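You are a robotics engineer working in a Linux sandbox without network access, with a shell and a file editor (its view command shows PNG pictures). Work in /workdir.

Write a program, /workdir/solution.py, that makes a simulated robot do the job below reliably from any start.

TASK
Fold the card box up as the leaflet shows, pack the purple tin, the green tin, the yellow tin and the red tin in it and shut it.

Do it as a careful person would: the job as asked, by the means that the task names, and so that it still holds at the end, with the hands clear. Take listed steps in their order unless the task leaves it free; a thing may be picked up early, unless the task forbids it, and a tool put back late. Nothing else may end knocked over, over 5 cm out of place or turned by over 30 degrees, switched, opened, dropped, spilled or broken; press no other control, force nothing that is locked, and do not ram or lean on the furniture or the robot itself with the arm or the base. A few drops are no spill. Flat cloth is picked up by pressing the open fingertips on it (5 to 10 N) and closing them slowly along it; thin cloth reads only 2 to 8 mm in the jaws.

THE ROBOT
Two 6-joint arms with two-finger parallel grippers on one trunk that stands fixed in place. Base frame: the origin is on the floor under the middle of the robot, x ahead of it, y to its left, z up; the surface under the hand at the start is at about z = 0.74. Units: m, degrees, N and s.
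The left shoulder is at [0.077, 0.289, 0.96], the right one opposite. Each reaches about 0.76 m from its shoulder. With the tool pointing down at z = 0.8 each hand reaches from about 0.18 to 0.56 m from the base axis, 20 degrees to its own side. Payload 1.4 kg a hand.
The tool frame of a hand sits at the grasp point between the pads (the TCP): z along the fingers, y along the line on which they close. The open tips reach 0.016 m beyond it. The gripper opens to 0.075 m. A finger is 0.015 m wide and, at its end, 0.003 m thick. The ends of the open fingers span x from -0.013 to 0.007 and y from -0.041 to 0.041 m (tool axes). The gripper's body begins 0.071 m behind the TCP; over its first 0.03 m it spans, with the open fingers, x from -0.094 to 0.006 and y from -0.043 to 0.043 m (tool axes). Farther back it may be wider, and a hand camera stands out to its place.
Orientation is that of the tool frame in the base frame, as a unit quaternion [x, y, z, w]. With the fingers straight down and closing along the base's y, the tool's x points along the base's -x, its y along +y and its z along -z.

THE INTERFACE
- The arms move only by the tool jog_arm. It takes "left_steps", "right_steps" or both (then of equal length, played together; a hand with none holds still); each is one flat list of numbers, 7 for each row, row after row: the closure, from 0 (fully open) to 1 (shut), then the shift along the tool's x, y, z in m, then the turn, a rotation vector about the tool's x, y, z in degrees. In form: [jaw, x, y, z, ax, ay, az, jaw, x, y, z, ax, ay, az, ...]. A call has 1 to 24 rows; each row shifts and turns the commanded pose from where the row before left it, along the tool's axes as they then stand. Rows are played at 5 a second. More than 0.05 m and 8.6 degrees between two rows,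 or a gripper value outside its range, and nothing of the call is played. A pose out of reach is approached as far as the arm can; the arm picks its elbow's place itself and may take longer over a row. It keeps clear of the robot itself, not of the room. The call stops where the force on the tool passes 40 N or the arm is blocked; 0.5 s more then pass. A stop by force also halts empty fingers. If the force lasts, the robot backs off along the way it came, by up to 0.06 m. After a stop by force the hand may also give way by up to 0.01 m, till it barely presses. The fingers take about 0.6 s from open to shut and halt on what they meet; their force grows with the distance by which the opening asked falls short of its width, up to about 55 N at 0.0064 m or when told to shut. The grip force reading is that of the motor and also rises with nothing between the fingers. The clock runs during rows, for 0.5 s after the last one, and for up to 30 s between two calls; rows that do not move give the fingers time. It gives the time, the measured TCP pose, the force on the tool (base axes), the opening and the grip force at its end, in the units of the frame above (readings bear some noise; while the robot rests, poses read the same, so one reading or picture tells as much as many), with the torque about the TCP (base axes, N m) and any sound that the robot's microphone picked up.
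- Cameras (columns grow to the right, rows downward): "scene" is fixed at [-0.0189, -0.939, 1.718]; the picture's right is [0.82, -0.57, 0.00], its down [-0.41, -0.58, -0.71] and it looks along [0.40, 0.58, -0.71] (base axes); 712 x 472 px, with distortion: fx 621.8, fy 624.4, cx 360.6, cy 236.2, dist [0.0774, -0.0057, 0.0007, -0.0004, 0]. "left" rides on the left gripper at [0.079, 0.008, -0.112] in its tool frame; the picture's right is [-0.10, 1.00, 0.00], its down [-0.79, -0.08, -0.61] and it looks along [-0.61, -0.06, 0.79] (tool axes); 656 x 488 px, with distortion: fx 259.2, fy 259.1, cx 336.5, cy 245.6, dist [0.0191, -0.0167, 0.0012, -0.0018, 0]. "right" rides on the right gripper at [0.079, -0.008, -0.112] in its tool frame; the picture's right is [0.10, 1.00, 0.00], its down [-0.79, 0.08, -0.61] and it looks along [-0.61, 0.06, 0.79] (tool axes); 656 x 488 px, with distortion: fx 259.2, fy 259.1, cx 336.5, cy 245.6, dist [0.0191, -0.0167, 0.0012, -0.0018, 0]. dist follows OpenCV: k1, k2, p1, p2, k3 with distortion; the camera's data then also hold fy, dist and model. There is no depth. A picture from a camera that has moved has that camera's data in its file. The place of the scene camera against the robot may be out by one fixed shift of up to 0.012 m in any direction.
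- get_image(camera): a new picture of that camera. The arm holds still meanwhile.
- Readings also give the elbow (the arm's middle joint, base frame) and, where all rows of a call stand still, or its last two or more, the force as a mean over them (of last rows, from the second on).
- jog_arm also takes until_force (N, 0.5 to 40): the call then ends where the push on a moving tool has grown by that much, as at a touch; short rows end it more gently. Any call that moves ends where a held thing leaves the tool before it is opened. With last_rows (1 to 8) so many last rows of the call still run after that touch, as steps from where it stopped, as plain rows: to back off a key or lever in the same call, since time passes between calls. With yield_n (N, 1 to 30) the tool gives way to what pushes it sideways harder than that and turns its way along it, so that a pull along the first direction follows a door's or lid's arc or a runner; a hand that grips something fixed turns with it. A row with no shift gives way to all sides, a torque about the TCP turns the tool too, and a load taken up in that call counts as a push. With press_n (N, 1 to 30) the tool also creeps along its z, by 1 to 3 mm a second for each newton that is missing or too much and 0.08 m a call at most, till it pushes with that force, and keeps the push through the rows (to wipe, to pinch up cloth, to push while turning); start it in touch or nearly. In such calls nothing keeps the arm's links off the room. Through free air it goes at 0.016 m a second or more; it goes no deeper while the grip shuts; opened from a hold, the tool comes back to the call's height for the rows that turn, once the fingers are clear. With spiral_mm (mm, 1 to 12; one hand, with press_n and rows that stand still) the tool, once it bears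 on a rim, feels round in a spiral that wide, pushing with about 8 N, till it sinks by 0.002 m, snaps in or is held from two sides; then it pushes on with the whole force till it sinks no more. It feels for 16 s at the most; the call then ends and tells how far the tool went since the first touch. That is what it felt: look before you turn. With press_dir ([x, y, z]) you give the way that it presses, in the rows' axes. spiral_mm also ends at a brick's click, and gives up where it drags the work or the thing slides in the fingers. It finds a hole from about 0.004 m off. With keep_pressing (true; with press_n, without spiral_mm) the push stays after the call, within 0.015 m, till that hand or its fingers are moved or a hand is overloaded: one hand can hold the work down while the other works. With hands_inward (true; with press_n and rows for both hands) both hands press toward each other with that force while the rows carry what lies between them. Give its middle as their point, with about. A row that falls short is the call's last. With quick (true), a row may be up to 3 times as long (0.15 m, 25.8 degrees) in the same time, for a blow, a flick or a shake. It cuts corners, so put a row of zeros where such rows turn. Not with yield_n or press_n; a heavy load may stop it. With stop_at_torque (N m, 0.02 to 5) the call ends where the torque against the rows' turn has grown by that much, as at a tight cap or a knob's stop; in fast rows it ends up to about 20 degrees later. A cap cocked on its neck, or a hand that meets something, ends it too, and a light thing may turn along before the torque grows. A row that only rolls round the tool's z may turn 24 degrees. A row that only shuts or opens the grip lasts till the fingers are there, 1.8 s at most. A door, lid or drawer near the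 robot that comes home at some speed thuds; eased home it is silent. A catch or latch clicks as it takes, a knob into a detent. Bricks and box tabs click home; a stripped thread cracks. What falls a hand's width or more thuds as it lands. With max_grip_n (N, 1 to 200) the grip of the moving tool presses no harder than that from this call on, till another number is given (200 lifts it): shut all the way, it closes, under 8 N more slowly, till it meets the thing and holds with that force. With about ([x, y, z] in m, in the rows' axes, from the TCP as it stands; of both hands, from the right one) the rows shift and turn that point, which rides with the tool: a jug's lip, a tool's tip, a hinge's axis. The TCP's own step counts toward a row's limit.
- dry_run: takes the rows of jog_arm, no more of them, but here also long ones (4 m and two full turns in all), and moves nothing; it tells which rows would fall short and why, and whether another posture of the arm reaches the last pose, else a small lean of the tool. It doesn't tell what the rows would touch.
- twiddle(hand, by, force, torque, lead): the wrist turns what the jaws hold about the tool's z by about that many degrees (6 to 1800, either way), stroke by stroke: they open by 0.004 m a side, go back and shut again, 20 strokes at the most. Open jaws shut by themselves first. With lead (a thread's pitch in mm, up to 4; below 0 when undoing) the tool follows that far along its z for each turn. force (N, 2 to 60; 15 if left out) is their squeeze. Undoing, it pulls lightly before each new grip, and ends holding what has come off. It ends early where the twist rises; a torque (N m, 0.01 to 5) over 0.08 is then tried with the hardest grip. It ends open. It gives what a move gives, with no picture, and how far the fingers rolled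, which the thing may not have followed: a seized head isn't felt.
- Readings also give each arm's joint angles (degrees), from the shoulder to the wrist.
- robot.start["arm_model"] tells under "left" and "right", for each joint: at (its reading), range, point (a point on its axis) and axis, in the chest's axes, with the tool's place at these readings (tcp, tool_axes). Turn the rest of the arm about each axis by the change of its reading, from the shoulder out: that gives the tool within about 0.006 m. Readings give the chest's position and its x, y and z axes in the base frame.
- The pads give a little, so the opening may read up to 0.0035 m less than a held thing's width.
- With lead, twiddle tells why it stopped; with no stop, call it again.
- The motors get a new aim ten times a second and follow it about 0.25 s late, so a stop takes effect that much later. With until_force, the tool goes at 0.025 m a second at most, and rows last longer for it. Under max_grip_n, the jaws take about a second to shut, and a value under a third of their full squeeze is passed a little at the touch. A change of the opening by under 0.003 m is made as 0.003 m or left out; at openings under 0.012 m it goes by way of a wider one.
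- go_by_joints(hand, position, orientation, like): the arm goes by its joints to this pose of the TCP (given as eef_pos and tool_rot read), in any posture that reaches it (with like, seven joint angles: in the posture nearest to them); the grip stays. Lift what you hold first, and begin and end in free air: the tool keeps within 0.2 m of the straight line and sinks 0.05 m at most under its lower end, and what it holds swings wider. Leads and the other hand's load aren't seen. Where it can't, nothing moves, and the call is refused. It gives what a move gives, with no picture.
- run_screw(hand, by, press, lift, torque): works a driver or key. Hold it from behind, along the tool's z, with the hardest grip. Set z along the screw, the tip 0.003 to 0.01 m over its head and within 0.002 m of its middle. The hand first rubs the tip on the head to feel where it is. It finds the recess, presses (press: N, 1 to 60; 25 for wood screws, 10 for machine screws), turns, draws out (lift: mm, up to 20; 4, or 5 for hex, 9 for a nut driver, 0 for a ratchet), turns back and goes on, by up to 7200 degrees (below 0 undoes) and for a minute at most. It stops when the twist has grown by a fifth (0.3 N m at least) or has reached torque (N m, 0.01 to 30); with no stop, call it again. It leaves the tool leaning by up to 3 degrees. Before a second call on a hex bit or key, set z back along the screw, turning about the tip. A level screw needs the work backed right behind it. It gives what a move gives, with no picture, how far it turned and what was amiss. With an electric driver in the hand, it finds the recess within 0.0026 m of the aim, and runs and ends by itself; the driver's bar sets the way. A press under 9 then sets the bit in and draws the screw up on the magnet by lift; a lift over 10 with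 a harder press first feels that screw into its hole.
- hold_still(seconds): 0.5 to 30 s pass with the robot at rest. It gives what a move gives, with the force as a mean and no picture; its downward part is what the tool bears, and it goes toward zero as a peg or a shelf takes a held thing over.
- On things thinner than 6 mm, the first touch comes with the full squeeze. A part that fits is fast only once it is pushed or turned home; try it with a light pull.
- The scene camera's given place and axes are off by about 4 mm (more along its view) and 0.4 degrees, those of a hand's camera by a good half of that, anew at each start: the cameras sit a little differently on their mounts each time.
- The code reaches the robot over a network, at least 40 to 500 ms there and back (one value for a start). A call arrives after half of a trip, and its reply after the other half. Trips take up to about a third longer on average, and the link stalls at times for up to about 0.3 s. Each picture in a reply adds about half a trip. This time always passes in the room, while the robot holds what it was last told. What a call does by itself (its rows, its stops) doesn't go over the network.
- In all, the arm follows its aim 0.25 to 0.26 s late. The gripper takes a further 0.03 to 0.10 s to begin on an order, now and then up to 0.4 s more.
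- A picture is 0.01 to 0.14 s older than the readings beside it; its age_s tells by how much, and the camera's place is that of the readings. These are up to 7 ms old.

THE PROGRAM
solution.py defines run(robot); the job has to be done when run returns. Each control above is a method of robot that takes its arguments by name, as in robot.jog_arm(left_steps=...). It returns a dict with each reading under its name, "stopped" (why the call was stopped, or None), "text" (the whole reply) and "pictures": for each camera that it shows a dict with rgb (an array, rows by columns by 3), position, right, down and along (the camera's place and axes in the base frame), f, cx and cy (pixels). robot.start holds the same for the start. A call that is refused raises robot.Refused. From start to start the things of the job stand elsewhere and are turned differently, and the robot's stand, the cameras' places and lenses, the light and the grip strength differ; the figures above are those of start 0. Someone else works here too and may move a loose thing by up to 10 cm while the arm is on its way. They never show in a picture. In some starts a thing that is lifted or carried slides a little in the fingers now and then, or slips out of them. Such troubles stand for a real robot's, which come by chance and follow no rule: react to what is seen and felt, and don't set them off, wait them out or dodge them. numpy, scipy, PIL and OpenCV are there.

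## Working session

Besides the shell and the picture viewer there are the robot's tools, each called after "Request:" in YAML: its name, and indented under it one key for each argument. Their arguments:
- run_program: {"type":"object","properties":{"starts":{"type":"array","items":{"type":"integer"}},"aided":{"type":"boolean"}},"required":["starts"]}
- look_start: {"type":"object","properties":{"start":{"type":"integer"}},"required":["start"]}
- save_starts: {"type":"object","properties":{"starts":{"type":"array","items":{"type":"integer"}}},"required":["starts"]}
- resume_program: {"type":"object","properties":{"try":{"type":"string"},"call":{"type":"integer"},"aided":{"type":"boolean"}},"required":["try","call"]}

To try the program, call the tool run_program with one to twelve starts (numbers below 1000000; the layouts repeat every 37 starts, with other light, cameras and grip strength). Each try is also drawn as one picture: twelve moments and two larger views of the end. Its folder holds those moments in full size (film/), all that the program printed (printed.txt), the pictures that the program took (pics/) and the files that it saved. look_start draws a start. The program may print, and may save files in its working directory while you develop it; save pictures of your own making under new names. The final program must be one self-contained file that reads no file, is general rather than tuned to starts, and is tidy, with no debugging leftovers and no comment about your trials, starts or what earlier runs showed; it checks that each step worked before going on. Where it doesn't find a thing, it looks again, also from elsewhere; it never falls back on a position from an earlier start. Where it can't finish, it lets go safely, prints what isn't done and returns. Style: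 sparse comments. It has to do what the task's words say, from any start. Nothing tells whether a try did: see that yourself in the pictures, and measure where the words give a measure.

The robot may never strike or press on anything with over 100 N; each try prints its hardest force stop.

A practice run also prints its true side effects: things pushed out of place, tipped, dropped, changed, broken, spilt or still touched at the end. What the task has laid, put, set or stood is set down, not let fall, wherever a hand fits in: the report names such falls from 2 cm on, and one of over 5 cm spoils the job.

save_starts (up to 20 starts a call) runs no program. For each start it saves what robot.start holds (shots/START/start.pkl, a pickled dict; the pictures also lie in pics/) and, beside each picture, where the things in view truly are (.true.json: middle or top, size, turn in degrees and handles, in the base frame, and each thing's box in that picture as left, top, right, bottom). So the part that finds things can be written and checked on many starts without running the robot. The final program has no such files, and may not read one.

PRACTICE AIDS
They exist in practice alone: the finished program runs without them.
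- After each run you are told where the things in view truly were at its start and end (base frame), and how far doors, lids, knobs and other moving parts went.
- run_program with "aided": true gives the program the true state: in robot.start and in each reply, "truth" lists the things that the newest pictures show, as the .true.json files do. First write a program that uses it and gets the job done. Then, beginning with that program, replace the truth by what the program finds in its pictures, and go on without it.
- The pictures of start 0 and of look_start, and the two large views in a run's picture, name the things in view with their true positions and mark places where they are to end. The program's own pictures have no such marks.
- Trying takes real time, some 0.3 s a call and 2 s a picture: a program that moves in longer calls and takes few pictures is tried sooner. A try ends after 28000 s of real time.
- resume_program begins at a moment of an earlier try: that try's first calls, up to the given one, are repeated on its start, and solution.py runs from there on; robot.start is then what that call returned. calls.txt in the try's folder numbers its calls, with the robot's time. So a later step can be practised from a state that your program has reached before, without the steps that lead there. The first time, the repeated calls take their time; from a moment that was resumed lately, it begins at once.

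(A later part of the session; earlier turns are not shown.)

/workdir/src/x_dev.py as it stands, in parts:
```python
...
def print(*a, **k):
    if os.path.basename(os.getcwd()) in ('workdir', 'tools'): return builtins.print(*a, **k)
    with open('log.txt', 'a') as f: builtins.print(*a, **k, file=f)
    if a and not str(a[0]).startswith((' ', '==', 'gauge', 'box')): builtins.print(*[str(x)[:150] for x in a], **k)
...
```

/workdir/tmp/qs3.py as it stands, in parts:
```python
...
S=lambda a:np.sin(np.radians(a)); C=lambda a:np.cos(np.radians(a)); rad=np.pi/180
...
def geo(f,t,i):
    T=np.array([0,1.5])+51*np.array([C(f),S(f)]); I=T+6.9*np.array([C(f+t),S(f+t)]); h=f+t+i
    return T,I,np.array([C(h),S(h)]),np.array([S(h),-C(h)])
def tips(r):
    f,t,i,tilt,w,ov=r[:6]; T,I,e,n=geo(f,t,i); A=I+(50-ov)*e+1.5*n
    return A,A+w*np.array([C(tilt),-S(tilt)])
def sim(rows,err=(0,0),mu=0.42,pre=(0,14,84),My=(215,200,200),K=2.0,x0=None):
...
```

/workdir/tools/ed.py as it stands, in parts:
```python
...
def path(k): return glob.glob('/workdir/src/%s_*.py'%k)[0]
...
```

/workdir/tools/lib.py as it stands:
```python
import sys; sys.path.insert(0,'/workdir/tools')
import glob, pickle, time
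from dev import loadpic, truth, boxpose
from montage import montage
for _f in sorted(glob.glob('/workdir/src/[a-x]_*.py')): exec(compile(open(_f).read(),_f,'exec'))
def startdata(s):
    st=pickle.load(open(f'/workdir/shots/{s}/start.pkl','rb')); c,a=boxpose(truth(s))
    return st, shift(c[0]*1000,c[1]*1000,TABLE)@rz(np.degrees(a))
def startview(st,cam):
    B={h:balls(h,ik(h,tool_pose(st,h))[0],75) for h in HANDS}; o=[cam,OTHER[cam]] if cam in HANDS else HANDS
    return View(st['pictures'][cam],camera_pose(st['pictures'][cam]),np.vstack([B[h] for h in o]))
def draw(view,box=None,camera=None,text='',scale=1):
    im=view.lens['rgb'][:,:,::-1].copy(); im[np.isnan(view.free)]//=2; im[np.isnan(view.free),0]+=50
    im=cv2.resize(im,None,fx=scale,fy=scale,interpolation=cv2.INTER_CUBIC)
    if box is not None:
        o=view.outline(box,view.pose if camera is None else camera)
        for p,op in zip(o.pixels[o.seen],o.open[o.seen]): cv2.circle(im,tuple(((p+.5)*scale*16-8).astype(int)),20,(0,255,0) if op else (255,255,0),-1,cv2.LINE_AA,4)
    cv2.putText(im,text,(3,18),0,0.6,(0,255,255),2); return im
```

```bash
cd /workdir; cat src/c_see.py
```

```text
def within(outline, points):
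    corners = np.array(outline, float)
    out = (np.roll(corners, -1, 0) - corners)[:, ::-1] * [1, -1]
    return (points[..., :2] @ out.T < (corners * out).sum(1)).all(-1)


def rims():
    """Points along each panel's outline, the way out of the panel at them, and whether the card is cut there or creased."""
    rows = []
    for index, (name, panel) in enumerate(PANELS.items()):
        corners = np.array(panel.outline, float)
        joined = [other.outline for key, other in PANELS.items() if other.parent == name or key == panel.parent]
        for a, b in zip(corners, np.roll(corners, -1, 0)):
            count, out = int(norm(b - a) / 8), (b - a)[::-1] * [1, -1] / norm(b - a)
            for point in a + np.outer(np.arange(count) + 0.5, b - a) / max(count, 1):
                tab = name == 'inner' and out[1] > 0.9 and 31 < abs(point[0]) < 64
                rows.append((index, *point + [0, 2.8 * tab], CARD / 2, *out, 0, not any(within(other, point + 2 * out) for other in joined)))
    rows = np.array(rows)
    return rows[:, 0].astype(int), rows[:, 1:4], rows[:, 4:7], rows[:, 7] > 0


OWNER, RIM, OUTWARD, CUT = rims()
# Of each rim point, in the picture: the edge of the broad face, the way out, the cut's width, what lies behind it, how squarely it is seen.
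Outline = namedtuple('Outline', 'pixels normals cut seen on_table slant')
Fit = namedtuple('Fit', 'box camera covariance seen matched')


def moved_by(names):
    return np.isin(list(PANELS), family(*names))[OWNER]


def unit(v):
    return v / (norm(v, axis=-1, keepdims=True) + 1e-9)


def panel_poses(box, camera):
    return inv(camera)[..., None, :, :] @ np.stack(np.broadcast_arrays(*map(box.panel, PANELS)), -3)


def rim_points(panels):
    """In the camera's frame: the rim points, the way out, and the normal of the inner face."""
    x, y, z, origin = np.moveaxis(panels[..., OWNER, :3, :], -1, 0)
    return origin + x * RIM[:, :1] + y * RIM[:, 1:2] + z * RIM[:, 2:], x * OUTWARD[:, :1] + y * OUTWARD[:, 1:2], z


def first_hit(panels, ends):
    """How far along the ray to each rim point another panel comes, and which."""
    shares = []
    for index, (T, panel) in enumerate(zip(np.moveaxis(inv(panels), -3, 0), PANELS.values())):
        eye, rays = T[..., None, :3, 3], ends @ np.swapaxes(T[..., :3, :3], -1, -2)
        share = (CARD / 2 - eye[..., 2]) / (rays[..., 2] + 1e-9)
        inside = within(panel.outline, eye + share[..., None] * rays)
        shares.append(np.where(inside & (share > 0) & (OWNER != index), share, np.inf))
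    return np.min(shares, 0), np.argmin(shares, 0)


class View:
    """What a camera sees from a pose, past the balls that stand for the arms."""

    def __init__(self, lens, pose, centres, top=None):
        self.lens, self.pose, self.top = lens, pose, top
        rows, columns = lens['rgb'].shape[:2]
        u, v = np.meshgrid((np.arange(2, columns, 4) - lens['cx']) / lens['f'], (np.arange(2, rows, 4) - lens['cy']) / lens['f'])
        centres = apply(inv(pose), centres)
        ratio = np.resize(RADII + np.where(abs(RADII - 13) < 2, 10, 3.5), len(centres)) / norm(centres, axis=1)
        hidden = unit(np.dstack([u, v, np.ones_like(u)])) @ unit(centres[ratio < 0.9]).T > np.sqrt(1 - ratio[ratio < 0.9] ** 2)
        self.free = np.where(cv2.resize(hidden.any(-1).astype(np.uint8), (columns, rows)), np.nan, 1).astype(np.float32)

    @cached_property
    def logs(self):
        return np.log(cv2.GaussianBlur(self.lens['rgb'].astype(np.float32), (0, 0), 0.7) + 8) * self.free[..., None]

    @cached_property
    def warmth(self):
        """Tells card from table in any light."""
        return self.logs[..., 0] - self.logs[..., 2]

    @cached_property
    def light(self):
        return self.logs.mean(-1)

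    def project(self, points):
        x, y = np.moveaxis(points[..., :2] / np.maximum(points[..., 2:], 1), -1, 0)
        k1, k2, p1, p2, k3 = self.lens['dist']
        r2 = np.minimum(x * x + y * y, 3.0)
        gain = 1 + r2 * (k1 + r2 * (k2 + r2 * k3))
        u, v = x * gain + 2 * p1 * x * y + p2 * (r2 + 2 * x * x), y * gain + p1 * (r2 + 2 * y * y) + 2 * p2 * x * y
        return np.stack([self.lens['f'] * u + self.lens['cx'], self.lens['fy'] * v + self.lens['cy']], -1)

    def outline(self, box, camera):
        panels = panel_poses(box, camera)
        points, out, up = rim_points(panels)
        inner = (points * up).sum(-1) < 0
        near = np.where(inner[..., None], up, -up) * CARD / 2
        pixels = self.project(points + near)
        normals = unit(self.project(points + near + np.cross(up, out)) - pixels)[..., ::-1] * [1, -1]
        normals *= np.sign(((self.project(points + near + out) - pixels) * normals).sum(-1, keepdims=True))
        cut = np.maximum(((self.project(points - near) - pixels) * normals).sum(-1), 0)
        depth = norm(points, axis=-1)
        covered = first_hit(panels, points + near - out)[0] < 1
        share, behind = first_hit(panels, points + 3 * out)
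        alike = abs((np.take_along_axis(panels[..., :3, 2], behind[..., None], -2) * up).sum(-1)) > 0.9
        merged = ((share - 1) * depth < 6) & (alike | inner | ((share - 1) * depth < -6))
        seen = ~covered & ~merged & (points[..., 2] > 40) & np.isfinite(read(self.free, pixels))
        on_table = np.isinf(share)
        if self.top is not None:
            rays = (points + 5 * out) @ camera[:3, :3].T
            spots = camera[:2, 3] + rays[..., :2] * (TABLE - camera[2, 3]) / np.minimum(rays[..., 2:], -1e-3)
            on_table &= ((spots > self.top[0]) & (spots < self.top[1])).all(-1)
        return Outline(pixels, normals, cut, seen, on_table, abs((points * up).sum(-1)) / depth)

    def strength(self, outline, offsets):
        """How much the picture looks like the card's edge, at these offsets across the outline. Not a number where hidden."""
        pixels, normals, cut, _, on_table, _ = (part[outline.seen] for part in outline)
        along_edge = normals[:, None, None, ::-1] * [1, -1] * np.array([-4.5, -1.5, 1.5, 4.5])[:, None]

        def band(image, *distances, gather=np.mean):
            spots = [pixels[:, None] + normals[:, None] * (offsets + np.reshape(d, (-1, 1)))[..., None] for d in distances]
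            return np.mean([gather(read(image, spot[:, :, None] + along_edge), -1) for spot in spots], 0)

        def step(at):
            change = abs(band(self.light, at - 1.5, at - 0.5) - band(self.light, at + 0.5, at + 1.5))
            return change ** 2 / (change ** 2 + 0.12 ** 2) * 0.8 + 0.2 * np.tanh(2 * change)

        inside, outside = band(self.warmth, -3, -1), band(self.warmth, cut + 1, cut + 3)
        beside = np.minimum(band(self.light, -2), band(self.light, cut + 2) + 0.3 * on_table[:, None])
        dark = np.clip((beside - band(self.light, 0.35 * cut, 0.65 * cut, gather=np.min) - 0.04) / 0.35, -0.3, 1.2)
        share = np.clip(cut * np.broadcast_to(CUT, outline.seen.shape)[outline.seen] / 2 - 0.4, 0, 0.75)[:, None]
        shade = (1 - share) * (step(0) + step(cut)) / 2 + share * dark
        return np.where(on_table[:, None], 0.4 * shade + 0.6 * np.clip((inside - outside) / 0.55, -0.5, 1), 0.8 * shade)


def read(image, pixels):
    flat = np.resize(pixels.astype(np.float32), (pixels.size // 2048 + 1, 1024, 2))
    values = cv2.remap(image, flat, None, cv2.INTER_LINEAR, borderValue=(np.nan,) * 4)
    return values.reshape(-1, *image.shape[2:])[:pixels.size // 2].reshape(pixels.shape[:-1] + image.shape[2:])


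def varied(box, camera, names, z):
    """The box and the camera with changes: of the camera's pose, of the box's place, of the named angles."""
    turned = Rotation.from_rotvec(z[..., 3:6], degrees=True).as_matrix()
    error = shift(*z.T[:3])
    error[..., :3, :3] = turned
    pose = box.pose @ shift(z[..., 6], z[..., 7]) @ rz(z[..., 8])
    return Box(pose, box.angles | {name: box.angles[name] + z[..., 9 + i] for i, name in enumerate(names)}), camera @ error


def slopes(view, box, camera, names, z, outline):
    """How far each point of the outline moves across it with each change."""
    points = rim_points(panel_poses(*varied(box, camera, names, z + 0.01 * np.eye(len(z) + 1, len(z)))))[0]
    pixels = view.project(points[:, outline.seen])
    return ((pixels[:-1] - pixels[-1]) * outline.normals[outline.seen]).sum(-1).T / 0.01


def sound(fit, least, points=slice(None), share=0.5):
    return fit is not None and fit.matched[points].sum() >= max(least, share * fit.seen[points].sum())


def fit_box(view, box, spreads, doubts, without=()):
    """Draws the model's outline to the edges in the picture. Spreads are those of the camera's pose and the box's place."""
    names = list(doubts)
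    spread = np.r_[spreads, list(doubts.values())] + 1e-3
    z, used = np.zeros(len(spread)), ~moved_by(without)
    for scale in (1, 0.6, 0.35, 0.2, 0.1, 0.04, 0, 0):
        outline = view.outline(*varied(box, view.pose, names, z))
        outline = outline._replace(seen=outline.seen & used)
        if outline.seen.sum() < 12:
            return None
        J = slopes(view, box, view.pose, names, z, outline)
        doubt = np.minimum(np.hypot(scale * norm(J * spread, axis=1), 1.2), 20)
        offsets = np.linspace(-2, 2, 33) * doubt[:, None]
        strength = view.strength(outline, offsets)
        hidden = np.isnan(strength[:, 16])
        best = np.argmax(np.nan_to_num(strength) * np.exp(-(offsets / doubt[:, None]) ** 2 / 8), 1)[:, None]
        found, strength = (np.take_along_axis(a, best, 1)[:, 0] for a in (offsets, np.nan_to_num(strength)))
        change = np.zeros(len(z))
        for _ in range(4):
            miss = (found - J @ change) / doubt
            weight = np.clip(strength - 0.15, 0, 1) / (1 + miss ** 2) ** 2 / doubt ** 2 * ~hidden
            H = J.T @ (J * weight[:, None]) + np.diag(spread ** -2)
            change = np.linalg.solve(H, J.T @ (weight * found) - z / spread ** 2)
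        z += change
    covariance = inv(H)
    seen, matched = np.zeros((2, len(RIM)), bool)
    seen[outline.seen], matched[outline.seen] = ~hidden, (strength > 0.3) & (abs(miss) < 1.2)
    return Fit(*varied(box, view.pose, names, z), covariance, seen, matched)


def scan(view, box, camera, angles, without):
    """Of rows of angles for some creases, those that the picture bears out best."""
    outline = view.outline(box.but(angles), camera)
    outline = outline._replace(seen=outline.seen & ~moved_by(without))
    strength = view.strength(outline, np.array([[-1.2, 0, 1.2]])).max(1)
    evidence = np.zeros(outline.seen.shape)
    evidence[outline.seen] = np.nan_to_num(strength - np.where(outline.on_table[outline.seen], 0.35, 0.22))
    # All edges of a panel that is seen edge on fall on one line.
    best = np.argmax(np.where(evidence > 0, np.clip(outline.slant / 0.12, 0.35, 1), 1) * evidence @ np.where(CUT, 1, 0.3))
    return {name: row[best] for name, row in angles.items()}


# A shape to look for: points on its outline, the way out at them, and a tone that is higher inside than outside.
Shape = namedtuple('Shape', 'points outward tone')
# Each tin's hue, how far it may be off, and the least saturation.
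HUES = {'purple': (46, 38, 0.12), 'green': (237, 32, 0.12), 'yellow': (283, 19, 0.35), 'red': (351, 24, 0.25)}


def straight(a, b, outward, count):
    return np.linspace(a, b, count), np.tile(outward, (count, 1))


def box_shape(box, view):
    points, outward, _ = rim_points(panel_poses(box, box.pose))
    panels, V = panel_poses(box, view.pose), inv(view.pose) @ box.pose
    on_rim = np.isinf(first_hit(panels, apply(V, points + 4 * outward))[0]) & (first_hit(panels, apply(V, points - outward))[0] > 1)
    return Shape(points[on_rim][::2], outward[on_rim][::2], lambda logs: (logs[..., 0] - logs[..., 2]) / 0.45)


def leaflet_shape():
    edges = [straight([0, -205, 0], [0, 205, 0], [0, 0, -1], 40)] + [straight([0, 210 * s, 10], [0, 210 * s, 120], [0, s, 0], 12) for s in (-1, 1)]
    return Shape(*(apply(ry(LEAFLET_LEAN), np.vstack(part)) for part in zip(*edges)), lambda logs: logs.mean(-1) / 0.5)


def edge_shape(half):
    return Shape(*straight([0, -half, 0], [0, half, 0], [1, 0, 0], 40), lambda logs: (logs[..., 2] - logs[..., 0]) / 0.6)


def tin_shape(colour):
    def tone(logs):
        hue, leeway, least = HUES[colour]
        red, blue = logs[..., 0] - logs[..., 1] - 0.04, logs[..., 2] - logs[..., 1] + 0.07
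        off = abs((atan(blue, red) - hue + 180) % 360 - 180)
        likeness = np.clip(np.minimum((leeway - off) / 7, (np.hypot(red, blue) - least) / 0.15), 0, 1)
        return cv2.morphologyEx(np.nan_to_num(likeness), cv2.MORPH_CLOSE, np.ones((5, 5), np.uint8)) + 0 * likeness

    around = np.arange(0, 360, 15)
    outward = np.c_[cos(around), sin(around), 0 * around]
    return Shape(TIN_RADIUS * outward + [0, 0, TIN_HEIGHT - 3], outward, tone)


def locate(views, shape, guess, spans, steps=(10, 3)):
    """Searches so far along x and y and in turn from a guess, in ever finer steps. Gives the best pose and its score."""
    tones = [shape.tone(view.logs) for view in views]
    for step in steps:
        sizes = np.array([step, step, step / 3])
        x, y, turned = (a[:, 0] for a in grid(*(np.arange(-n, n + 1) * size for n, size in zip(np.ceil(spans / sizes), sizes))))
        poses, scores = shift(x, y) @ guess @ rz(turned), []
        for view, tone in zip(views, tones):
            parts = np.array_split(inv(view.pose) @ poses, 1 + len(poses) * len(shape.points) // 100000)
            pairs = ([read(tone, view.project(apply(part, shape.points + d * shape.outward))) for d in (-step, step)] for part in parts)
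            scores.append(np.concatenate([np.nansum(np.clip(a - b, -0.3, 1) - 0.3, 1) for a, b in pairs]))
        scores = norm(np.maximum(scores, 0), axis=0) + 0.01 * np.sum(scores, 0)
        guess, spans = poses[np.argmax(scores)], np.minimum(spans, 1.5 * sizes)
    return guess, scores.max() / len(shape.points)
```

```bash
cd /workdir; cat tools/sm.sh; ls runs | tail -12; cat runs/085_start31/log.txt | cut -c1-190 | sed -n 1,140p
```

```text
#!/bin/bash
# tools/sm.sh RUN [from-pattern] [lines] [width]: the log without the routine lines
grep -v "^  cal \|^  seek\|^  edge\|checkpoint\|^  land\|^  plan\|^  v \|^  tilt\|^  roll \|^  hold\|^  astray\|^ slid\|^  worked\|^  lag" /workdir/runs/$1/log.txt | sed -n "/${2:-.}/,\$p" | head -${3:-150} | sed 's/  */ /g; s/\[ /[/g; s/\. / /g; s/\.\]/]/g; s/ fix \[[^]]*\]//; s/== fold the/==/; s/inspect/I/; s/look/L/; s/left/l/; s/right/r/' | cut -c1-${4:-110} | awk '/^ [IL] #/ && !/no fit/ {printf "%s", " |" $0; next} {printf "\n%s", $0}'; echo
078_start14
079_start2
079_start31
079_start5
079_start8
080_start8
081_start8
082_start8
083_start8
084_start8
085_start2
085_start31
  cal right 152 162 [  3.8 -22.9 -12.6  -3.5  -0.1  -0.5] rms 0.17
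  cal left 126 137 [  5.6  -7.2 -10.1   1.7  -1.1   2.7] rms 0.13
  cal right 100 111 [  3.8   5.7 -11.5   0.6   0.1  -0.2] rms 0.14
  cal right 81 89 [-3.4  2.1  1.6  0.   0.4  1. ] rms 0.37
  cal right 120 124 [-0.1 -3.7  0.1  0.1 -0.1 -0.4] rms 0.51
  cal right 106 109 [ 1.6 -0.8  0.1  0.3 -0.1 -0. ] rms 0.49
  cal right 85 90 [-0.5 -0.6  0.1  0.1  0.2 -0.3] rms 0.49
  cal right 106 112 [-1.2 -0.5 -2.8 -0.3  0.1  0.3] rms 0.53
  route right lack 1.73 [ 0.7  -0.83]
  cal right 85 87 [0.5 2.6 2.3 0.4 0.1 0.2] rms 0.55
  cal left 112 119 [ 6.2 -1.5  7.  -0.1 -0.7  0.2] rms 0.58
  cal left 94 98 [-1.4 -2.2  0.4 -0.2  0.  -0.1] rms 0.57
  cal left 107 111 [0.6 3.9 3.5 0.2 0.4 0.1] rms 0.59
  cal left 86 90 [-3.6  0.2 -1.   0.1  0.6 -0.1] rms 0.58
  cal left 88 88 [ 3.4 -3.9 -0.3 -0.4 -0.6 -0.2] rms 0.59
  cal left 136 151 [-3.9  0.7  3.4  0.5  0.   0.4] rms 0.65
  cal left 107 113 [ 0.8 -0.8 -0.4  0.  -0.  -0.1] rms 0.64
  seek leaflet [ 602. -122.] 1.24
  edge 180 [ 213. -126.] 0.41
  edge -90 [ 399. -509.] 0.10
  edge 90 [399. 232.] 0.53
  seek purple tin [273. 192.] 0.78
  seek green tin [370. 164.] 0.74
  seek yellow tin [280.  73.] 1.03
  seek red tin [500. 178.] 0.67
gauge [ 2.  12.6  0.   0.   0.   1.9] {'purple': [-1.0, 3.0], 'green': [2.0, -0.0], 'yellow': [-2.0, 2.0], 'red': [-1.0, 1.0]}
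box [ 399. -126.] -10 top [[213.0, -456.0], [602.0, 232.0]]
  checkpoint 40 cpu 24
== fold the far side
  plan start the far side 1.50 cost 0.00 right
  v 0 facing 1 cant 0 most 32
  look #43 right 48/49 fix [3.2 2.4 1.9] d(-3 -2 -0.2) 
  land right -5 F -0.8 -> -4.6 [-0.8 -1.8 -0.5]
  u -18.7 [66. 66. 66. 65. 64. 64. 63. 62. 61.] d(-2 -1 -0.2) fs=45
  inspect #65 left 73/76 39/38 fix [ 0.2 -2.4  0.2] d(-1 0 0.1) fs=18/19 ffe=0/0 fbe=-0/0
  checkpoint 65 cpu 36
== fold the far side
  plan fold the far side 1.12 cost 0.39 work 1.30 hold 1.50 gap 1.12
  v [-30.] facing [-1] lean [-15] cant [10] wide [1]
  look #68 right 63/63 fix [0.9 3.8 1.9] d(-3 -2 -0.1) 
  land left -8 F -1.1 -> -7.8 [-0.3 -0.6  0.7]
  hold left [-31. -11.   5.] tilt 12 [  2.   1. -25.]
   lag right 0 [7. 2. 4.] [-8. -1.  1.]
   lag right 2 [6. 2. 5.] [-8. -0.  3.]
   lag right 8 [-9. -2. -0.] [-8.  1. -0.]
  over d(-3 -2 -0.1) fs=139 fbe=-9 ffe=-9
  worked d(-3 -2 -0.1) fs=155 fbe=-57 ffe=-57 [ -4.   2. -16.] [ -6.   1. -17.]
  worked d(-3 -2 -0.1) fs=158 fbe=-64 ffe=-70 [ -4.  -1. -16.] [ -6.   1. -17.]
  inspect #103 left 102/152 23/48 fix [-4.6 -0.2  1.2] d(1 -1 0.3) fs=88/91 ffe=-18/-34 fbe=-19/-32
  inspect #106 right 74/106 29/55 fix [-0.6  0.4  0.6] d(-2 -2 -0.1) fs=90/91 ffe=-19/-34 fbe=-19/-32
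  checkpoint 106 cpu 52
== fold the near side
  plan start the near side 1.50 cost 0.00 right
  v 0 facing -1 cant 0 most 32
  look #108 right 43/61 fix [-2.8  0.   0.9] d(0 -1 0.1) ffe=-19/-34 fbe=-19/-32
  land right -2.5 F -0.9 -> -8.2 [ 0.3  0.4 -0.1]
  u -18.3 [64. 64. 64. 64. 63. 63. 62. 61. 60.] d(-2 -0 0.1) ns=44 fbe=-32 ffe=-34
  inspect #128 right 106/149 31/32 fix [-3.7 -0.8  0.4] d(1 1 0.0) ns=17/18 nfe=2/0 nbe=0/0 ffe=-19/-34 fbe=-20/-32
  checkpoint 128 cpu 56
== fold the near side
  plan fold the near side 1.12 cost 1.11 work 1.50 hold 1.12 gap 1.47
  v [50.] facing [-1] lean [-15] cant [-20] wide [1]
  look #130 right 74/101 fix [-0.8  1.8 -0.1] d(2 -0 0.0) fbe=-20/-32
  land left -8 F -1.0 -> -6.0 [-1.4 -2.3 -0.5]
  hold left [-18.  53.   4.] tilt 45 [  0.  -0. -24.]
   lag right 0 [-8. -2. -1.] [4. 0. 3.]
   lag right 6 [8. 0. 2.] [ 8.  0. -2.]
  over d(7 -0 1.9) ns=136 nbe=-3 nfe=-3 fbe=-32 ffe=-34
  worked d(7 -0 1.9) ns=147 nbe=-28 nfe=-28 fbe=-32 ffe=-34 [  5.  -0. -14.] [  7.  -0. -19.]
  worked d(7 -0 1.9) ns=147 nbe=-29 nfe=-29 fbe=-32 ffe=-34 [  4.   1. -14.] [  7.  -0. -19.]
  inspect #163 right 129/150 71/76 fix [ 8.1 -3.6 -0.9] d(1 -1 0.3) ns=86/86 nfe=-12/-12 nbe=-11/-12 ffe=-19/-34
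  checkpoint 163 cpu 70
== fold the inner
  plan start the inner 1.08 cost 0.23 right
  v 15 facing -1 cant -12 most 37
  look #166 right 62/91 fix [1.3 0.2 0.5] d(-0 -1 0.4) fs=88/91 ffe=-19/-34 fbe=-20/-32
  land right -5 F -1.0 -> -9.4 [0.1 0.6 3.7]
  u -18.7 [68. 67. 66. 62. 62. 62. 61. 59. 59. 56. 55.] d(-0 -1 0.2) top=11 inner=36 fbe=-32 ffe=-34
  route left lack 0.49 [ 0.7  -1.46]
  inspect #190 left 147/186 25/26 fix [-0.   1.4 -0.3] d(1 -2 -0.1) inner=13/13 ffe=-20/-34
  checkpoint 190 cpu 75
== fold the inner
  plan fold the inner 0.96 cost 0.51 work 1.32 hold 0.97 gap 0.96
  v [-15] facing [-1] lean [-28] cant [0] wide [0]
  look #192 left 96/138 fix [ 0.3 -0.8  0.9] d(1 -1 -0.0) ffe=-20/-34
  land right -5 F -0.8 -> -7.0 [-0.3  1.5  1.8]
  hold right [-33. 103.   7.] tilt 25 [  2.   2. -27.]
   lag left 0 [-1.  7.  2.] [-1. -2.  2.]
  over d(0 -0 -0.0) top=13 inner=85 fbe=-32 ffe=-34
  inspect #215 left 135/187 18/27 fix [-2.8 -0.9  1.6] d(3 1 -0.3) inner=39/45 fs=86/91 ffe=-20/-34
  checkpoint 215 cpu 81
== fold the near front ear
  plan fold the near front ear 1.02 cost 0.07 work 1.02 hold 1.50 gap 2.55
  tilt [42] swing [0] cant [0]
  look #217 left 139/174 fix [4.5 0.6 0.4] d(-0 1 0.0) inner=42/45 fs=86/91 ffe=-20/-34
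  land right -5 F -1.3 -> -10.7 [ 1.   0.9 -0.5]
  hold right [  -2. -110.    3.] tilt 0 [ -0.   0. -21.]
  over d(-0 1 0.0) nfe=148 inner=45 fs=91 fbe=-32
  inspect #243 left 99/154 19/23 fix [-2.4 -1.1  0.1] d(2 2 0.2) inner=40/45 nfe=83/81 fs=87/91 ffe=-21/-34
  checkpoint 243 cpu 94
== fold the far front ear
  plan fold the far front ear 1.03 cost 0.27 work 1.03 hold 1.50 gap 2.77
  tilt [42] swing [12] cant [0]
  look #245 left 120/177 fix [ 3.1 -0.1  1.3] d(0 1 0.5) ffe=-21/-34 fbe=-20/-32
  land right -2.5 F -0.8 -> -6.6 [ 0.  -0.3 -1.1]
  hold right [  -0. -113.    3.] tilt 0 [ -2.   1. -21.]
  over d(0 1 0.5) t1 inner=45 fbe=-32 ffe=153
  inspect #269 left 87/133 15/23 fix [0.1 1.1 1.4] d(-1 -0 -0.1) inner=40/45 ffe=82/82 fbe=-20/-32
  checkpoint 269 cpu 104
== fold the front wall
  plan press the tabs home 1.02 cost 0.72 work 1.03 hold 1.02 gap 1.13
  plan fold the front wall 1.03 cost 0.24 work 1.03 hold 1.16 gap 1.26
  v [15] facing [-1] cant [0] [-45]
  look #271 left 142/216 fix [-1.1 -0.3 -0. ] d(0 -0 0.1) fbe=-20/-32
  land right -5 F -0.9 -> -11.6 [-0.3  1.  -0.3]
  hold right [-21. -63.   4.] tilt 0 [  1.   4. -25.]
   lag left 28 [ 0. -5.  7.] [ 3. -1. -1.]
   lag left 38 [-6. -1. -3.] [-2.  2.  0.]
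   lag left 40 [-12.  -3. -11.] [-2.  1.  0.]
  rolled w 0.0 d(0 1 0.1) ns=88 nfe=84 inner=47 fbe=-32
fold the front wall: the front wall is not between the fingers
  inspect #310 left 138/209 62/62 fix [-0.1  1.9  0.1] d(0 -1 0.3) front=0/0 top=9/-0 inner=38/47
  checkpoint 310 cpu 124
== fold the front wall
  plan press the tabs home 0.96 cost 1.02 work 0.96 hold 1.06 gap 1.13
  plan fold the front wall 0.96 cost 0.51 work 0.96 hold 1.50 gap 1.47
  v [15] facing [-1] cant [0] [-45]
  look #312 left 155/234 fix [-0.6  1.7  0. ] d(0 -2 0.1) top=9/-0 inner=37/47
  land right -2.5 F -1.1 -> -5.5 [-0.7  0.  -1.3]
  hold right [ -2. -67.   2.] tilt 25 [ -1.   1. -25.]
   lag left 28 [ 2. -4.  6.] [ 3. -1.  0.]
   lag left 40 [-10.  -5.  -9.] [-2.  0. -1.]
  rolled w 0.0 d(0 -2 0.0) nfe=65 top=-0 inner=61 fbe=-32
fold the front wall: the front wall is not between the fingers
  inspect #350 left 161/253 43/58 fix [-1.7 -2.2  0.5] d(2 -1 0.1) front=-1/0 top=12/-0 inner=50/61 nfe=80/63
  checkpoint 350 cpu 143
== fold the front wall
  arrange 0.04 -> -0.17 None
  plan press the tabs home 1.02 cost 1.16 work 1.02 hold 1.50 gap 1.02
  plan fold the front wall 1.02 cost 0.58 work 1.02 hold 1.50 gap 1.02
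```

```bash
cd /workdir; cat tmp/plan2.txt | cut -c1-220 | tail -45; pgrep -af plan.py; cat tmp/qs3.py
```

```text
 0 478 -191  -8 lf211 | ->400,-188,-5 ->440,-80,5 ->400,-68,-5 ->400,28,-5 YT:0.3 RT!
 1 372  -68 -10 lf160 | ->320,4,-10 ->370,-20,-10 ->390,28,-5 ->400,-8,-10 ->400,64,0
 2 325  -47  11 lf216 | ->400,4,-5 ->380,-44,-10 ->400,28,-5 ->380,28,0 PT:0.3 ->400,64,0
 3 369 -141   4 lf170 | ->340,-128,-15 ->390,-8,-5 ->370,-20,-10
 4 363   25  -3 lf220 | pNS:1.2c20.0 ->390,16,-5 RT:0.2 ->400,64,0
 5 301 -160  -5 lf230 | ->390,-92,0 ->390,-128,-5 ->340,-44,-10 ->360,-80,-10 ->380,16,-5 PT:0.1 RT:0.1
 6 404 -185 -19 lf181 | ->390,-200,-10 ->400,-92,-10 YT:0.2 ->400,28,-5
 7 437    1  -1 lf193 | ->380,-32,0 ->400,4,-10 ->420,28,0 RT:0.3 ->400,64,0
 8 342  -68 -23 lf187 | ->390,-32,-10 ->390,-68,-15 ->400,16,-10 ->380,-20,-10 ->390,28,-5 ->350,28,-10 PT:0.1
 9 436 -162  -1 lf143 | ->400,-116,-5 ->400,-8,-5 YT:0.2
10 465 -159  18 lf233 | ->410,-92,-10 ->420,-104,10 ->400,16,-5
11 396 -121  11 lf177 | ->350,-56,5 ->370,-56,-5 ->400,28,-5
12 255  -97  -8 lf233 | ->360,-56,-10 ->340,-20,-5 ->360,-32,-10 ->370,28,-10 NW:0.1c10.0 ->370,-20,-10 PT:0.1 ->380,28,-5
13 387 -195  -7 lf207 | ->360,-56,5
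14 420  -63  -4 lf223 | ->390,-68,0 ->390,-44,-10 ->420,28,0
import numpy as np, sys
from scipy.optimize import minimize
S=lambda a:np.sin(np.radians(a)); C=lambda a:np.cos(np.radians(a)); rad=np.pi/180
def energy(th,mx,My):
    mx=np.maximum(mx,11); rest=0.565*(mx-11)-np.where(mx>12,2,0); k=My/(mx-rest); e=np.minimum(th,mx)-rest
    return ((0.5*k*e*e+My*np.maximum(th-mx,0))*rad).sum()
def geo(f,t,i):
    T=np.array([0,1.5])+51*np.array([C(f),S(f)]); I=T+6.9*np.array([C(f+t),S(f+t)]); h=f+t+i
    return T,I,np.array([C(h),S(h)]),np.array([S(h),-C(h)])
def tips(r):
    f,t,i,tilt,w,ov=r[:6]; T,I,e,n=geo(f,t,i); A=I+(50-ov)*e+1.5*n
    return A,A+w*np.array([C(tilt),-S(tilt)])
def sim(rows,err=(0,0),mu=0.42,pre=(0,14,84),My=(215,200,200),K=2.0,x0=None):
    st=np.linspace(0,len(rows)-1,6*(len(rows)-1)+1); R=np.array([np.interp(st,range(len(rows)),c) for c in np.transpose(rows)]).T
    x=np.array(R[0,:3]); mx=np.array(pre,float); out=[]; N=2; d0=None; My=np.array(My); ft=0
    for s,r in zip(st,R):
        A,B=tips(r); A=A+np.array(err); B=B+np.array(err)
        def parts(x):
            T,I,e,n=geo(*x); pen=1.5-(A-I)@n; d=(A-I)@e; nf=np.array([S(x[0]),-C(x[0])]); rb=(B-[0,1.5])@[C(x[0]),S(x[0])]
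            return pen,d,(1.5-(B-[0,1.5])@nf)*(rb<55)
        if d0 is None: d0=parts(x)[1]
        for it in range(3):
            def E(y):
                pen,d,pb=parts(y); g=abs(K*(d-d0)); lim=mu*N
                return energy(y,mx,My)+15*rad*np.sqrt((y-x)**2+.05).sum()+K/2*(max(pen,0)**2+max(pb,0)**2)+(g*g/2/K if g<lim else lim*(g-lim/2)/K)
            y=minimize(E,x,method='BFGS').x; N=0.5*N+0.5*K*max(parts(y)[0],0)
        x=y; mx=np.maximum(mx,x); pen,d,pb=parts(x); ft=np.clip(K*(d-d0),-mu*N,mu*N); d0=d-ft/K
        T,I,e,n=geo(*x); F=-N*n+ft*e-K*max(pb,0)*np.array([S(x[0]),-C(x[0])])
        ear=(I[1]+(-3.3-I[0])*e[1]/e[0]-1.6) if e[0]<-0.3 and I[0]>-3.3>I[0]+50*e[0] else 99
        out.append([s,*x,d,K*max(pb,0),-F[0],F[1],ear,*A,*B])
    return np.array(out)
np.set_printoptions(suppress=True,precision=1,linewidth=150)
def report(rows):
    print('  s   f   t   i   d   NB push lift ear  A  B'); print(sim(rows)[::6])
    for kw in(dict(),dict(mu=.25),dict(pre=(0,14,68)),dict(pre=(0,25,100)),dict(pre=(90,30,110))):
        print(kw,*['%s f%.0f/%.0f d%.0f-%.0f |'%(e,o[:,1].max(),o[o[:,1:4].sum(1)>180,1].min(),o[:,4].min(),o[:,4].max()) for e in((-4,0),(4,0),(0,4),(0,-4)) for o in [sim(rows,e,**kw)]])
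if __name__=='__main__':
    report([(8,5,57,35,0,34),(30,6,58,35,0,33),(55,6,58,35,10,32),(78,6,58,36,38,30),(84,7,62,38,44,22),(86,8,70,35,46,14),(87,12,86,26,43,14),(89,30,105,15,32,15),(90,45,120,3,17,16)])
```

```bash
cd /workdir; cat runs/084_start8/log.txt | cut -c1-150 | head -50; cat tmp/r.py; grep -n "STOP\|at call\|route\|NOT\|: " runs/085_start2/log.txt | cut -c1-220 | head -30
```

```text
  plan press the tabs home 0.90 cost 0.72 work 1.10 hold 0.92 gap 0.90
  plan fold the front wall 1.06 cost 0.41 work 1.06 hold 1.50 gap 1.45
  v [15] facing [-1] cant [0] [-45]
  look #319 left 168/212 fix [-0.8  3.4  3. ] d(1 -2 -0.3) 
  land right -2.5 F -1.2 -> -5.2 [-0.6 -1.   0.8]
  hold right [-18. -68.   4.] tilt 25 [ -3.  -3. -17.]
    0 lag [-2.  2. -3.] [-1. -0.  1.] w0 front=0 top=1 inner=43 ns=82 fs=85 nfe=82 ffe=86
    2 lag [ 1.  3. -1.] [-2. -1.  1.] w0 front=0 top=1 inner=46 ns=82 fs=85 nfe=82 ffe=86
    4 lag [-0.  3. -0.] [-0. -2.  2.] w0 front=5 top=4 inner=59 ns=82 fs=85 nfe=82 ffe=86
    6 lag [1. 1. 2.] [-1. -3.  3.] w0 front=14 top=5 inner=59 ns=82 fs=85 nfe=82 ffe=86
    8 lag [-0.  1.  1.] [-1. -3.  3.] w0 front=26 top=6 inner=59 ns=82 fs=85 nfe=82 ffe=86
    10 lag [-0.  0. -0.] [-2. -4.  2.] w6 front=32 top=7 inner=69 ns=82 fs=85 nfe=82 ffe=86
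    12 lag [ 0. -1.  1.] [-0. -3.  1.] w10 front=37 top=8 inner=75 ns=82 fs=85 nfe=82 ffe=86
    14 lag [ 0.  0. -0.] [ 1. -3.  1.] w24 front=44 top=8 inner=74 ns=82 fs=85 nfe=82 ffe=86
    16 lag [ 0. -1.  2.] [-0. -3. -0.] w38 front=48 top=9 inner=78 ns=82 fs=85 nfe=82 ffe=86
    18 lag [-1. -1.  1.] [ 1. -3. -2.] w43 front=52 top=9 inner=77 ns=82 fs=85 nfe=82 ffe=86
    20 lag [-1. -1. -1.] [ 1. -2. -3.] w48 front=57 top=8 inner=77 ns=82 fs=85 nfe=82 ffe=86
    22 lag [-0.  0. -1.] [ 2. -3. -2.] w48 front=63 top=9 inner=78 ns=81 fs=85 nfe=84 ffe=86
    24 lag [0. 0. 1.] [-2. -2. -3.] w45 front=67 top=10 inner=83 ns=81 fs=85 nfe=84 ffe=86
    26 lag [-0. -2.  1.] [ 2. -2. -3.] w42 front=71 top=10 inner=92 ns=81 fs=85 nfe=85 ffe=87
    28 lag [-0. -2. -1.] [-2. -2. -7.] w40 front=78 top=10 inner=96 ns=82 fs=84 nfe=94 ffe=88
STOP left stopped in row 3 (left hand): the held thing left the tool; the commanded pose is now the measured one
  at call 358 ['run1909', 'perform1642', 'roll_front1384', 'follow861'] q [-33.  48.  83.  42.  18. -21.] now [-33.  48.  83.  41.  20. -22.] trunk 8.
    30 lag [ 1. -0.  1.] [ 3.  0. -4.] w35 front=87 top=10 inner=113 ns=85 fs=85 nfe=89 ffe=89
    32 lag [ 1.  1. -0.] [ 0.  1. -3.] w30 front=90 top=11 inner=126 ns=86 fs=86 nfe=90 ffe=90
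    34 lag [ 1.  2. -3.] [ 3. -1. -7.] w23 front=90 top=24 inner=126 ns=86 fs=86 nfe=90 ffe=90
    36 lag [ 1.  3. -4.] [ 3. -1. -8.] w16 front=90 top=40 inner=123 ns=87 fs=87 nfe=90 ffe=90
    38 lag [ 2.  2. -2.] [ 0.  0. -6.] w16 front=90 top=46 inner=122 ns=87 fs=87 nfe=90 ffe=90
STOP left stopped in row 3 (left hand): the held thing left the tool; the commanded pose is now the measured one
  at call 369 ['run1909', 'perform1642', 'roll_front1384', 'follow861'] q [-49.  32. 129. -20. -25. -28.] now [-49.  31. 128. -19. -23. -29.] trunk 3.
    40 lag [ 2.  3. -2.] [ 0.  1. -2.] w14 front=90 top=51 inner=122 ns=88 fs=88 nfe=90 ffe=90
  rolled w 9.0 d(0 -2 -0.1) ns=88 nfe=90 inner=121 front=90 top=58 fs=88 ffe=90
  astray right True [0.2 5.8 0.  4.6 3.1 1.1]
  astray right False [-0.  -0.1 -0.1  0.5  0.6  0.2]
  look #379 right 65/87 fix [-0.3 -1.   0.4] d(0 -0 -0.1) 
  land right -0.5 F -1.1 -> -6.3 [-0.4  2.4  2.1]
  pressed [ -2.  -49.1  56.2] [ -1.   1. -29.] d(0 -0 0.0) inner=100 top=80
  end d(0 -0 -0.0) inner=101 top=78
def run(robot):
    g = begin(robot); carry_on(g)
    print('  end', g.state('left'), g.ta)
4:STOP right right hand out of reach, approached as far as the arm can: row 4 (row 4: the arm would meet the robot's body; short by 0.006 m and 5.0 degrees)
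5:  at call 5 ['begin1879', 'survey947', 'go779', 'travel790'] q [ -2. -22. 153.  26. -34.   6.] now [ -1. -24. 155.  23. -32.  15.] trunk 1.71 F [ 2. -1.  2.] w 75
31:gauge [10.7 -2.8  0.   0.   0.  -0.4] {'purple': [-0.0, 0.0], 'green': [0.0, 0.0], 'yellow': [1.0, 3.0], 'red': [3.0, 3.0]}
58:STOP right stopped in row 13 (right hand): the arm was blocked (arm near the robot's body); the commanded pose is now the measured one
59:  at call 111 ['pry1247', 'approach1201', 'go779', 'travel790'] q [ 65.  40. 107.  55.  15. -30.] now [ 58.  39. 103.  55.   7. -26.] trunk -1.27 F [-0.  0.  2.] w 75
60:fold the near side: the right arm was stopped
61:  route left lack 0.24 [ 0.43 -1.62]
135:fold the far front ear: the left hand is held up
142:NOT DONE fold the far front ear could not make out the box
143:  end d(-3 -5 0.1) top=6 inner=44 fs=82 ffe=-36 {'front': -0.0, 'near side': 87.6, 'near front ear': 78.9, 'top': 5.8, 'inner': 44.4, 'far side': 81.8, 'back': 0.1, 'far front ear': -36.4, 'near back ear': -36.0, 'fa
```

```bash
cd /workdir; cat > tmp/qs4.py <<'E'
import sys; sys.path.insert(0,'tmp')
from qs3 import *
def rep(rows):
    for r in rows:
        A,B=tips(r); T,I,e,n=geo(*r[:3]); nf=np.array([S(r[0]),-C(r[0])])
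        print(r,'R %.1f polar %.0f'%(np.hypot(A[0],A[1]-1.5),np.degrees(np.arctan2(A[1]-1.5,A[0]))),'B r %.0f gap %.1f'%((B-[0,1.5])@[C(r[0]),S(r[0])],(B-[0,1.5])@nf-1.5))
    print('  s   f   t   i   d   NB push lift ear  A  B'); print(sim(rows,mu=.15)[::6])
    for kw in(dict(mu=.42),dict(mu=.1),dict(mu=.2,pre=(0,25,110))):
        print(kw,*['%s f%.0f/%.0f d%.0f-%.0f |'%(e,o[:,1].max(),o[o[:,1:4].sum(1)>180,1].min(),o[:,4].min(),o[:-6,4].max()) for e in((-3,0),(3,0),(0,3),(0,-3)) for o in [sim(rows,e,**kw)]])
rep([(8,5,55,35,0,33),(30,6,56,35,0,33),(52,6,57,35,10,31),(63,6,60,36,38,23),(70,7,64,38,48,16),(78,8,70,36,46,14),(86,12,84,27,40,14),(88,30,105,15,29,15),(90,45,120,3,16,16)])
rep([(6,5,56,35,0,41),(28,5,56,35,0,41),(52,5,56,35,0,41),(64,6,60,36,28,27),(67,8,70,38,42,15),(73,9,82,36,41,15),(84,11,102,27,37,15),(89,24,120,15,28,15),(90,45,120,3,16,16)])
E
OMP_NUM_THREADS=1 python3 tmp/qs4.py
```

```text
(8, 5, 55, 35, 0, 33) R 69.2 polar 20 B r 68 gap -16.1
(30, 6, 56, 35, 0, 33) R 68.8 polar 43 B r 67 gap -16.5
(52, 6, 57, 35, 10, 31) R 69.9 polar 66 B r 68 gap -8.5
(63, 6, 60, 36, 38, 23) R 74.5 polar 82 B r 64 gap 11.3
(70, 7, 64, 38, 48, 16) R 77.5 polar 95 B r 56 gap 11.7
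(78, 8, 70, 36, 46, 14) R 75.8 polar 106 B r 48 gap 4.7
(86, 12, 84, 27, 40, 14) R 66.9 polar 120 B r 40 gap -2.1
(88, 30, 105, 15, 29, 15) R 44.3 polar 129 B r 27 gap -2.5
(90, 45, 120, 3, 16, 16) R 27.9 polar 123 B r 23 gap -0.6
  s   f   t   i   d   NB push lift ear  A  B
[[  0.    7.7   4.6  52.2  17.3   0.    2.    1.4  99.   65.   25.4  65.   25.4]
 [  1.   28.1   6.2  54.1  18.7   0.    4.1   0.7  99.   50.7  48.1  50.7  48.1]
 [  2.   49.6   6.8  55.8  21.1   0.    4.   -1.   99.   28.4  65.4  36.6  59.7]
 [  3.   56.    9.   64.8  33.3  -0.    3.4  -2.   99.    9.8  75.3  40.5  53. ]
 [  4.   57.2  11.5  73.5  46.    0.    2.7  -2.6  75.1  -6.5  78.7  31.3  49.2]
 [  5.   71.3  10.5  73.3  42.3   1.9   2.7  -2.6  64.6 -21.2  74.3  16.   47.2]
 [  6.   87.5  12.4  77.8  34.4   2.1   1.5  -5.3  57.8 -33.4  59.5   2.2  41.3]
 [  7.   87.8  14.3 115.   37.    5.2   2.4  -5.   54.7 -28.1  35.8  -0.1  28.3]
 [  8.   80.8  14.  139.7  40.7   8.6   4.6  -2.4  41.9 -15.1  24.9   0.9  24.1]]
{'mu': 0.42} (-3, 0) f96/89 d16-32 | (3, 0) f88/75 d20-33 | (0, 3) f89/83 d20-37 | (0, -3) f97/81 d15-33 |
{'mu': 0.1} (-3, 0) f96/88 d15-50 | (3, 0) f85/73 d20-70 | (0, 3) f90/81 d20-72 | (0, -3) f90/79 d15-44 |
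{'mu': 0.2, 'pre': (0, 25, 110)} (-3, 0) f94/88 d17-66 | (3, 0) f83/74 d22-71 | (0, 3) f89/82 d22-73 | (0, -3) f88/79 d17-65 |
(6, 5, 56, 35, 0, 41) R 64.0 polar 13 B r 64 gap -9.2
(28, 5, 56, 35, 0, 41) R 64.0 polar 35 B r 64 gap -9.2
(52, 5, 56, 35, 0, 41) R 64.0 polar 59 B r 64 gap -9.2
(64, 6, 60, 36, 28, 27) R 71.8 polar 81 B r 64 gap 5.0
(67, 8, 70, 38, 42, 15) R 75.2 polar 95 B r 56 gap 4.2
(73, 9, 82, 36, 41, 15) R 68.9 polar 105 B r 45 gap 1.2
(84, 11, 102, 27, 37, 15) R 56.9 polar 121 B r 32 gap -1.1
(89, 24, 120, 15, 28, 15) R 38.7 polar 128 B r 23 gap 1.1
(90, 45, 120, 3, 16, 16) R 27.9 polar 123 B r 23 gap -0.6
  s   f   t   i   d   NB push lift ear  A  B
[[  0.    6.2   3.5  48.3   9.1   0.    2.2   1.5  99.   62.4  15.8  62.4  15.8]
 [  1.   27.    4.2  48.4  10.    0.    4.2   1.4  99.   52.5  38.2  52.5  38.2]
 [  2.   50.9   4.4  48.6  10.1   0.    4.4  -0.4  99.   33.   56.3  33.   56.3]
 [  3.   62.4   6.9  57.5  24.4  -0.    3.5  -1.9  90.9  11.1  72.4  33.7  55.9]
 [  4.   64.9   9.9  67.7  36.8  -0.    2.8  -2.7  73.2  -6.1  76.4  27.   50.6]
 [  5.   71.1  12.4  76.5  36.6   0.7   2.4  -4.4  62.5 -17.4  68.2  15.8  44.1]
 [  6.   82.5  14.7  94.3  36.    3.9   2.5  -5.3  55.5 -29.2  50.3   3.8  33.5]
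 [  7.   78.8  15.4 122.9  42.8   6.1   3.5  -3.3  47.2 -24.1  31.8   3.   24.5]
 [  8.   77.9  14.9 138.4  42.   10.8   6.1  -0.3  39.7 -15.1  24.9   0.9  24.1]]
{'mu': 0.42} (-3, 0) f94/87 d7-33 | (3, 0) f87/73 d12-37 | (0, 3) f85/80 d12-34 | (0, -3) f97/80 d7-38 |
{'mu': 0.1} (-3, 0) f90/85 d6-40 | (3, 0) f78/71 d12-45 | (0, 3) f85/80 d11-51 | (0, -3) f82/75 d7-42 |
{'mu': 0.2, 'pre': (0, 25, 110)} (-3, 0) f88/83 d8-56 | (3, 0) f77/71 d14-62 | (0, 3) f83/80 d12-64 | (0, -3) f82/74 d9-53 |
```

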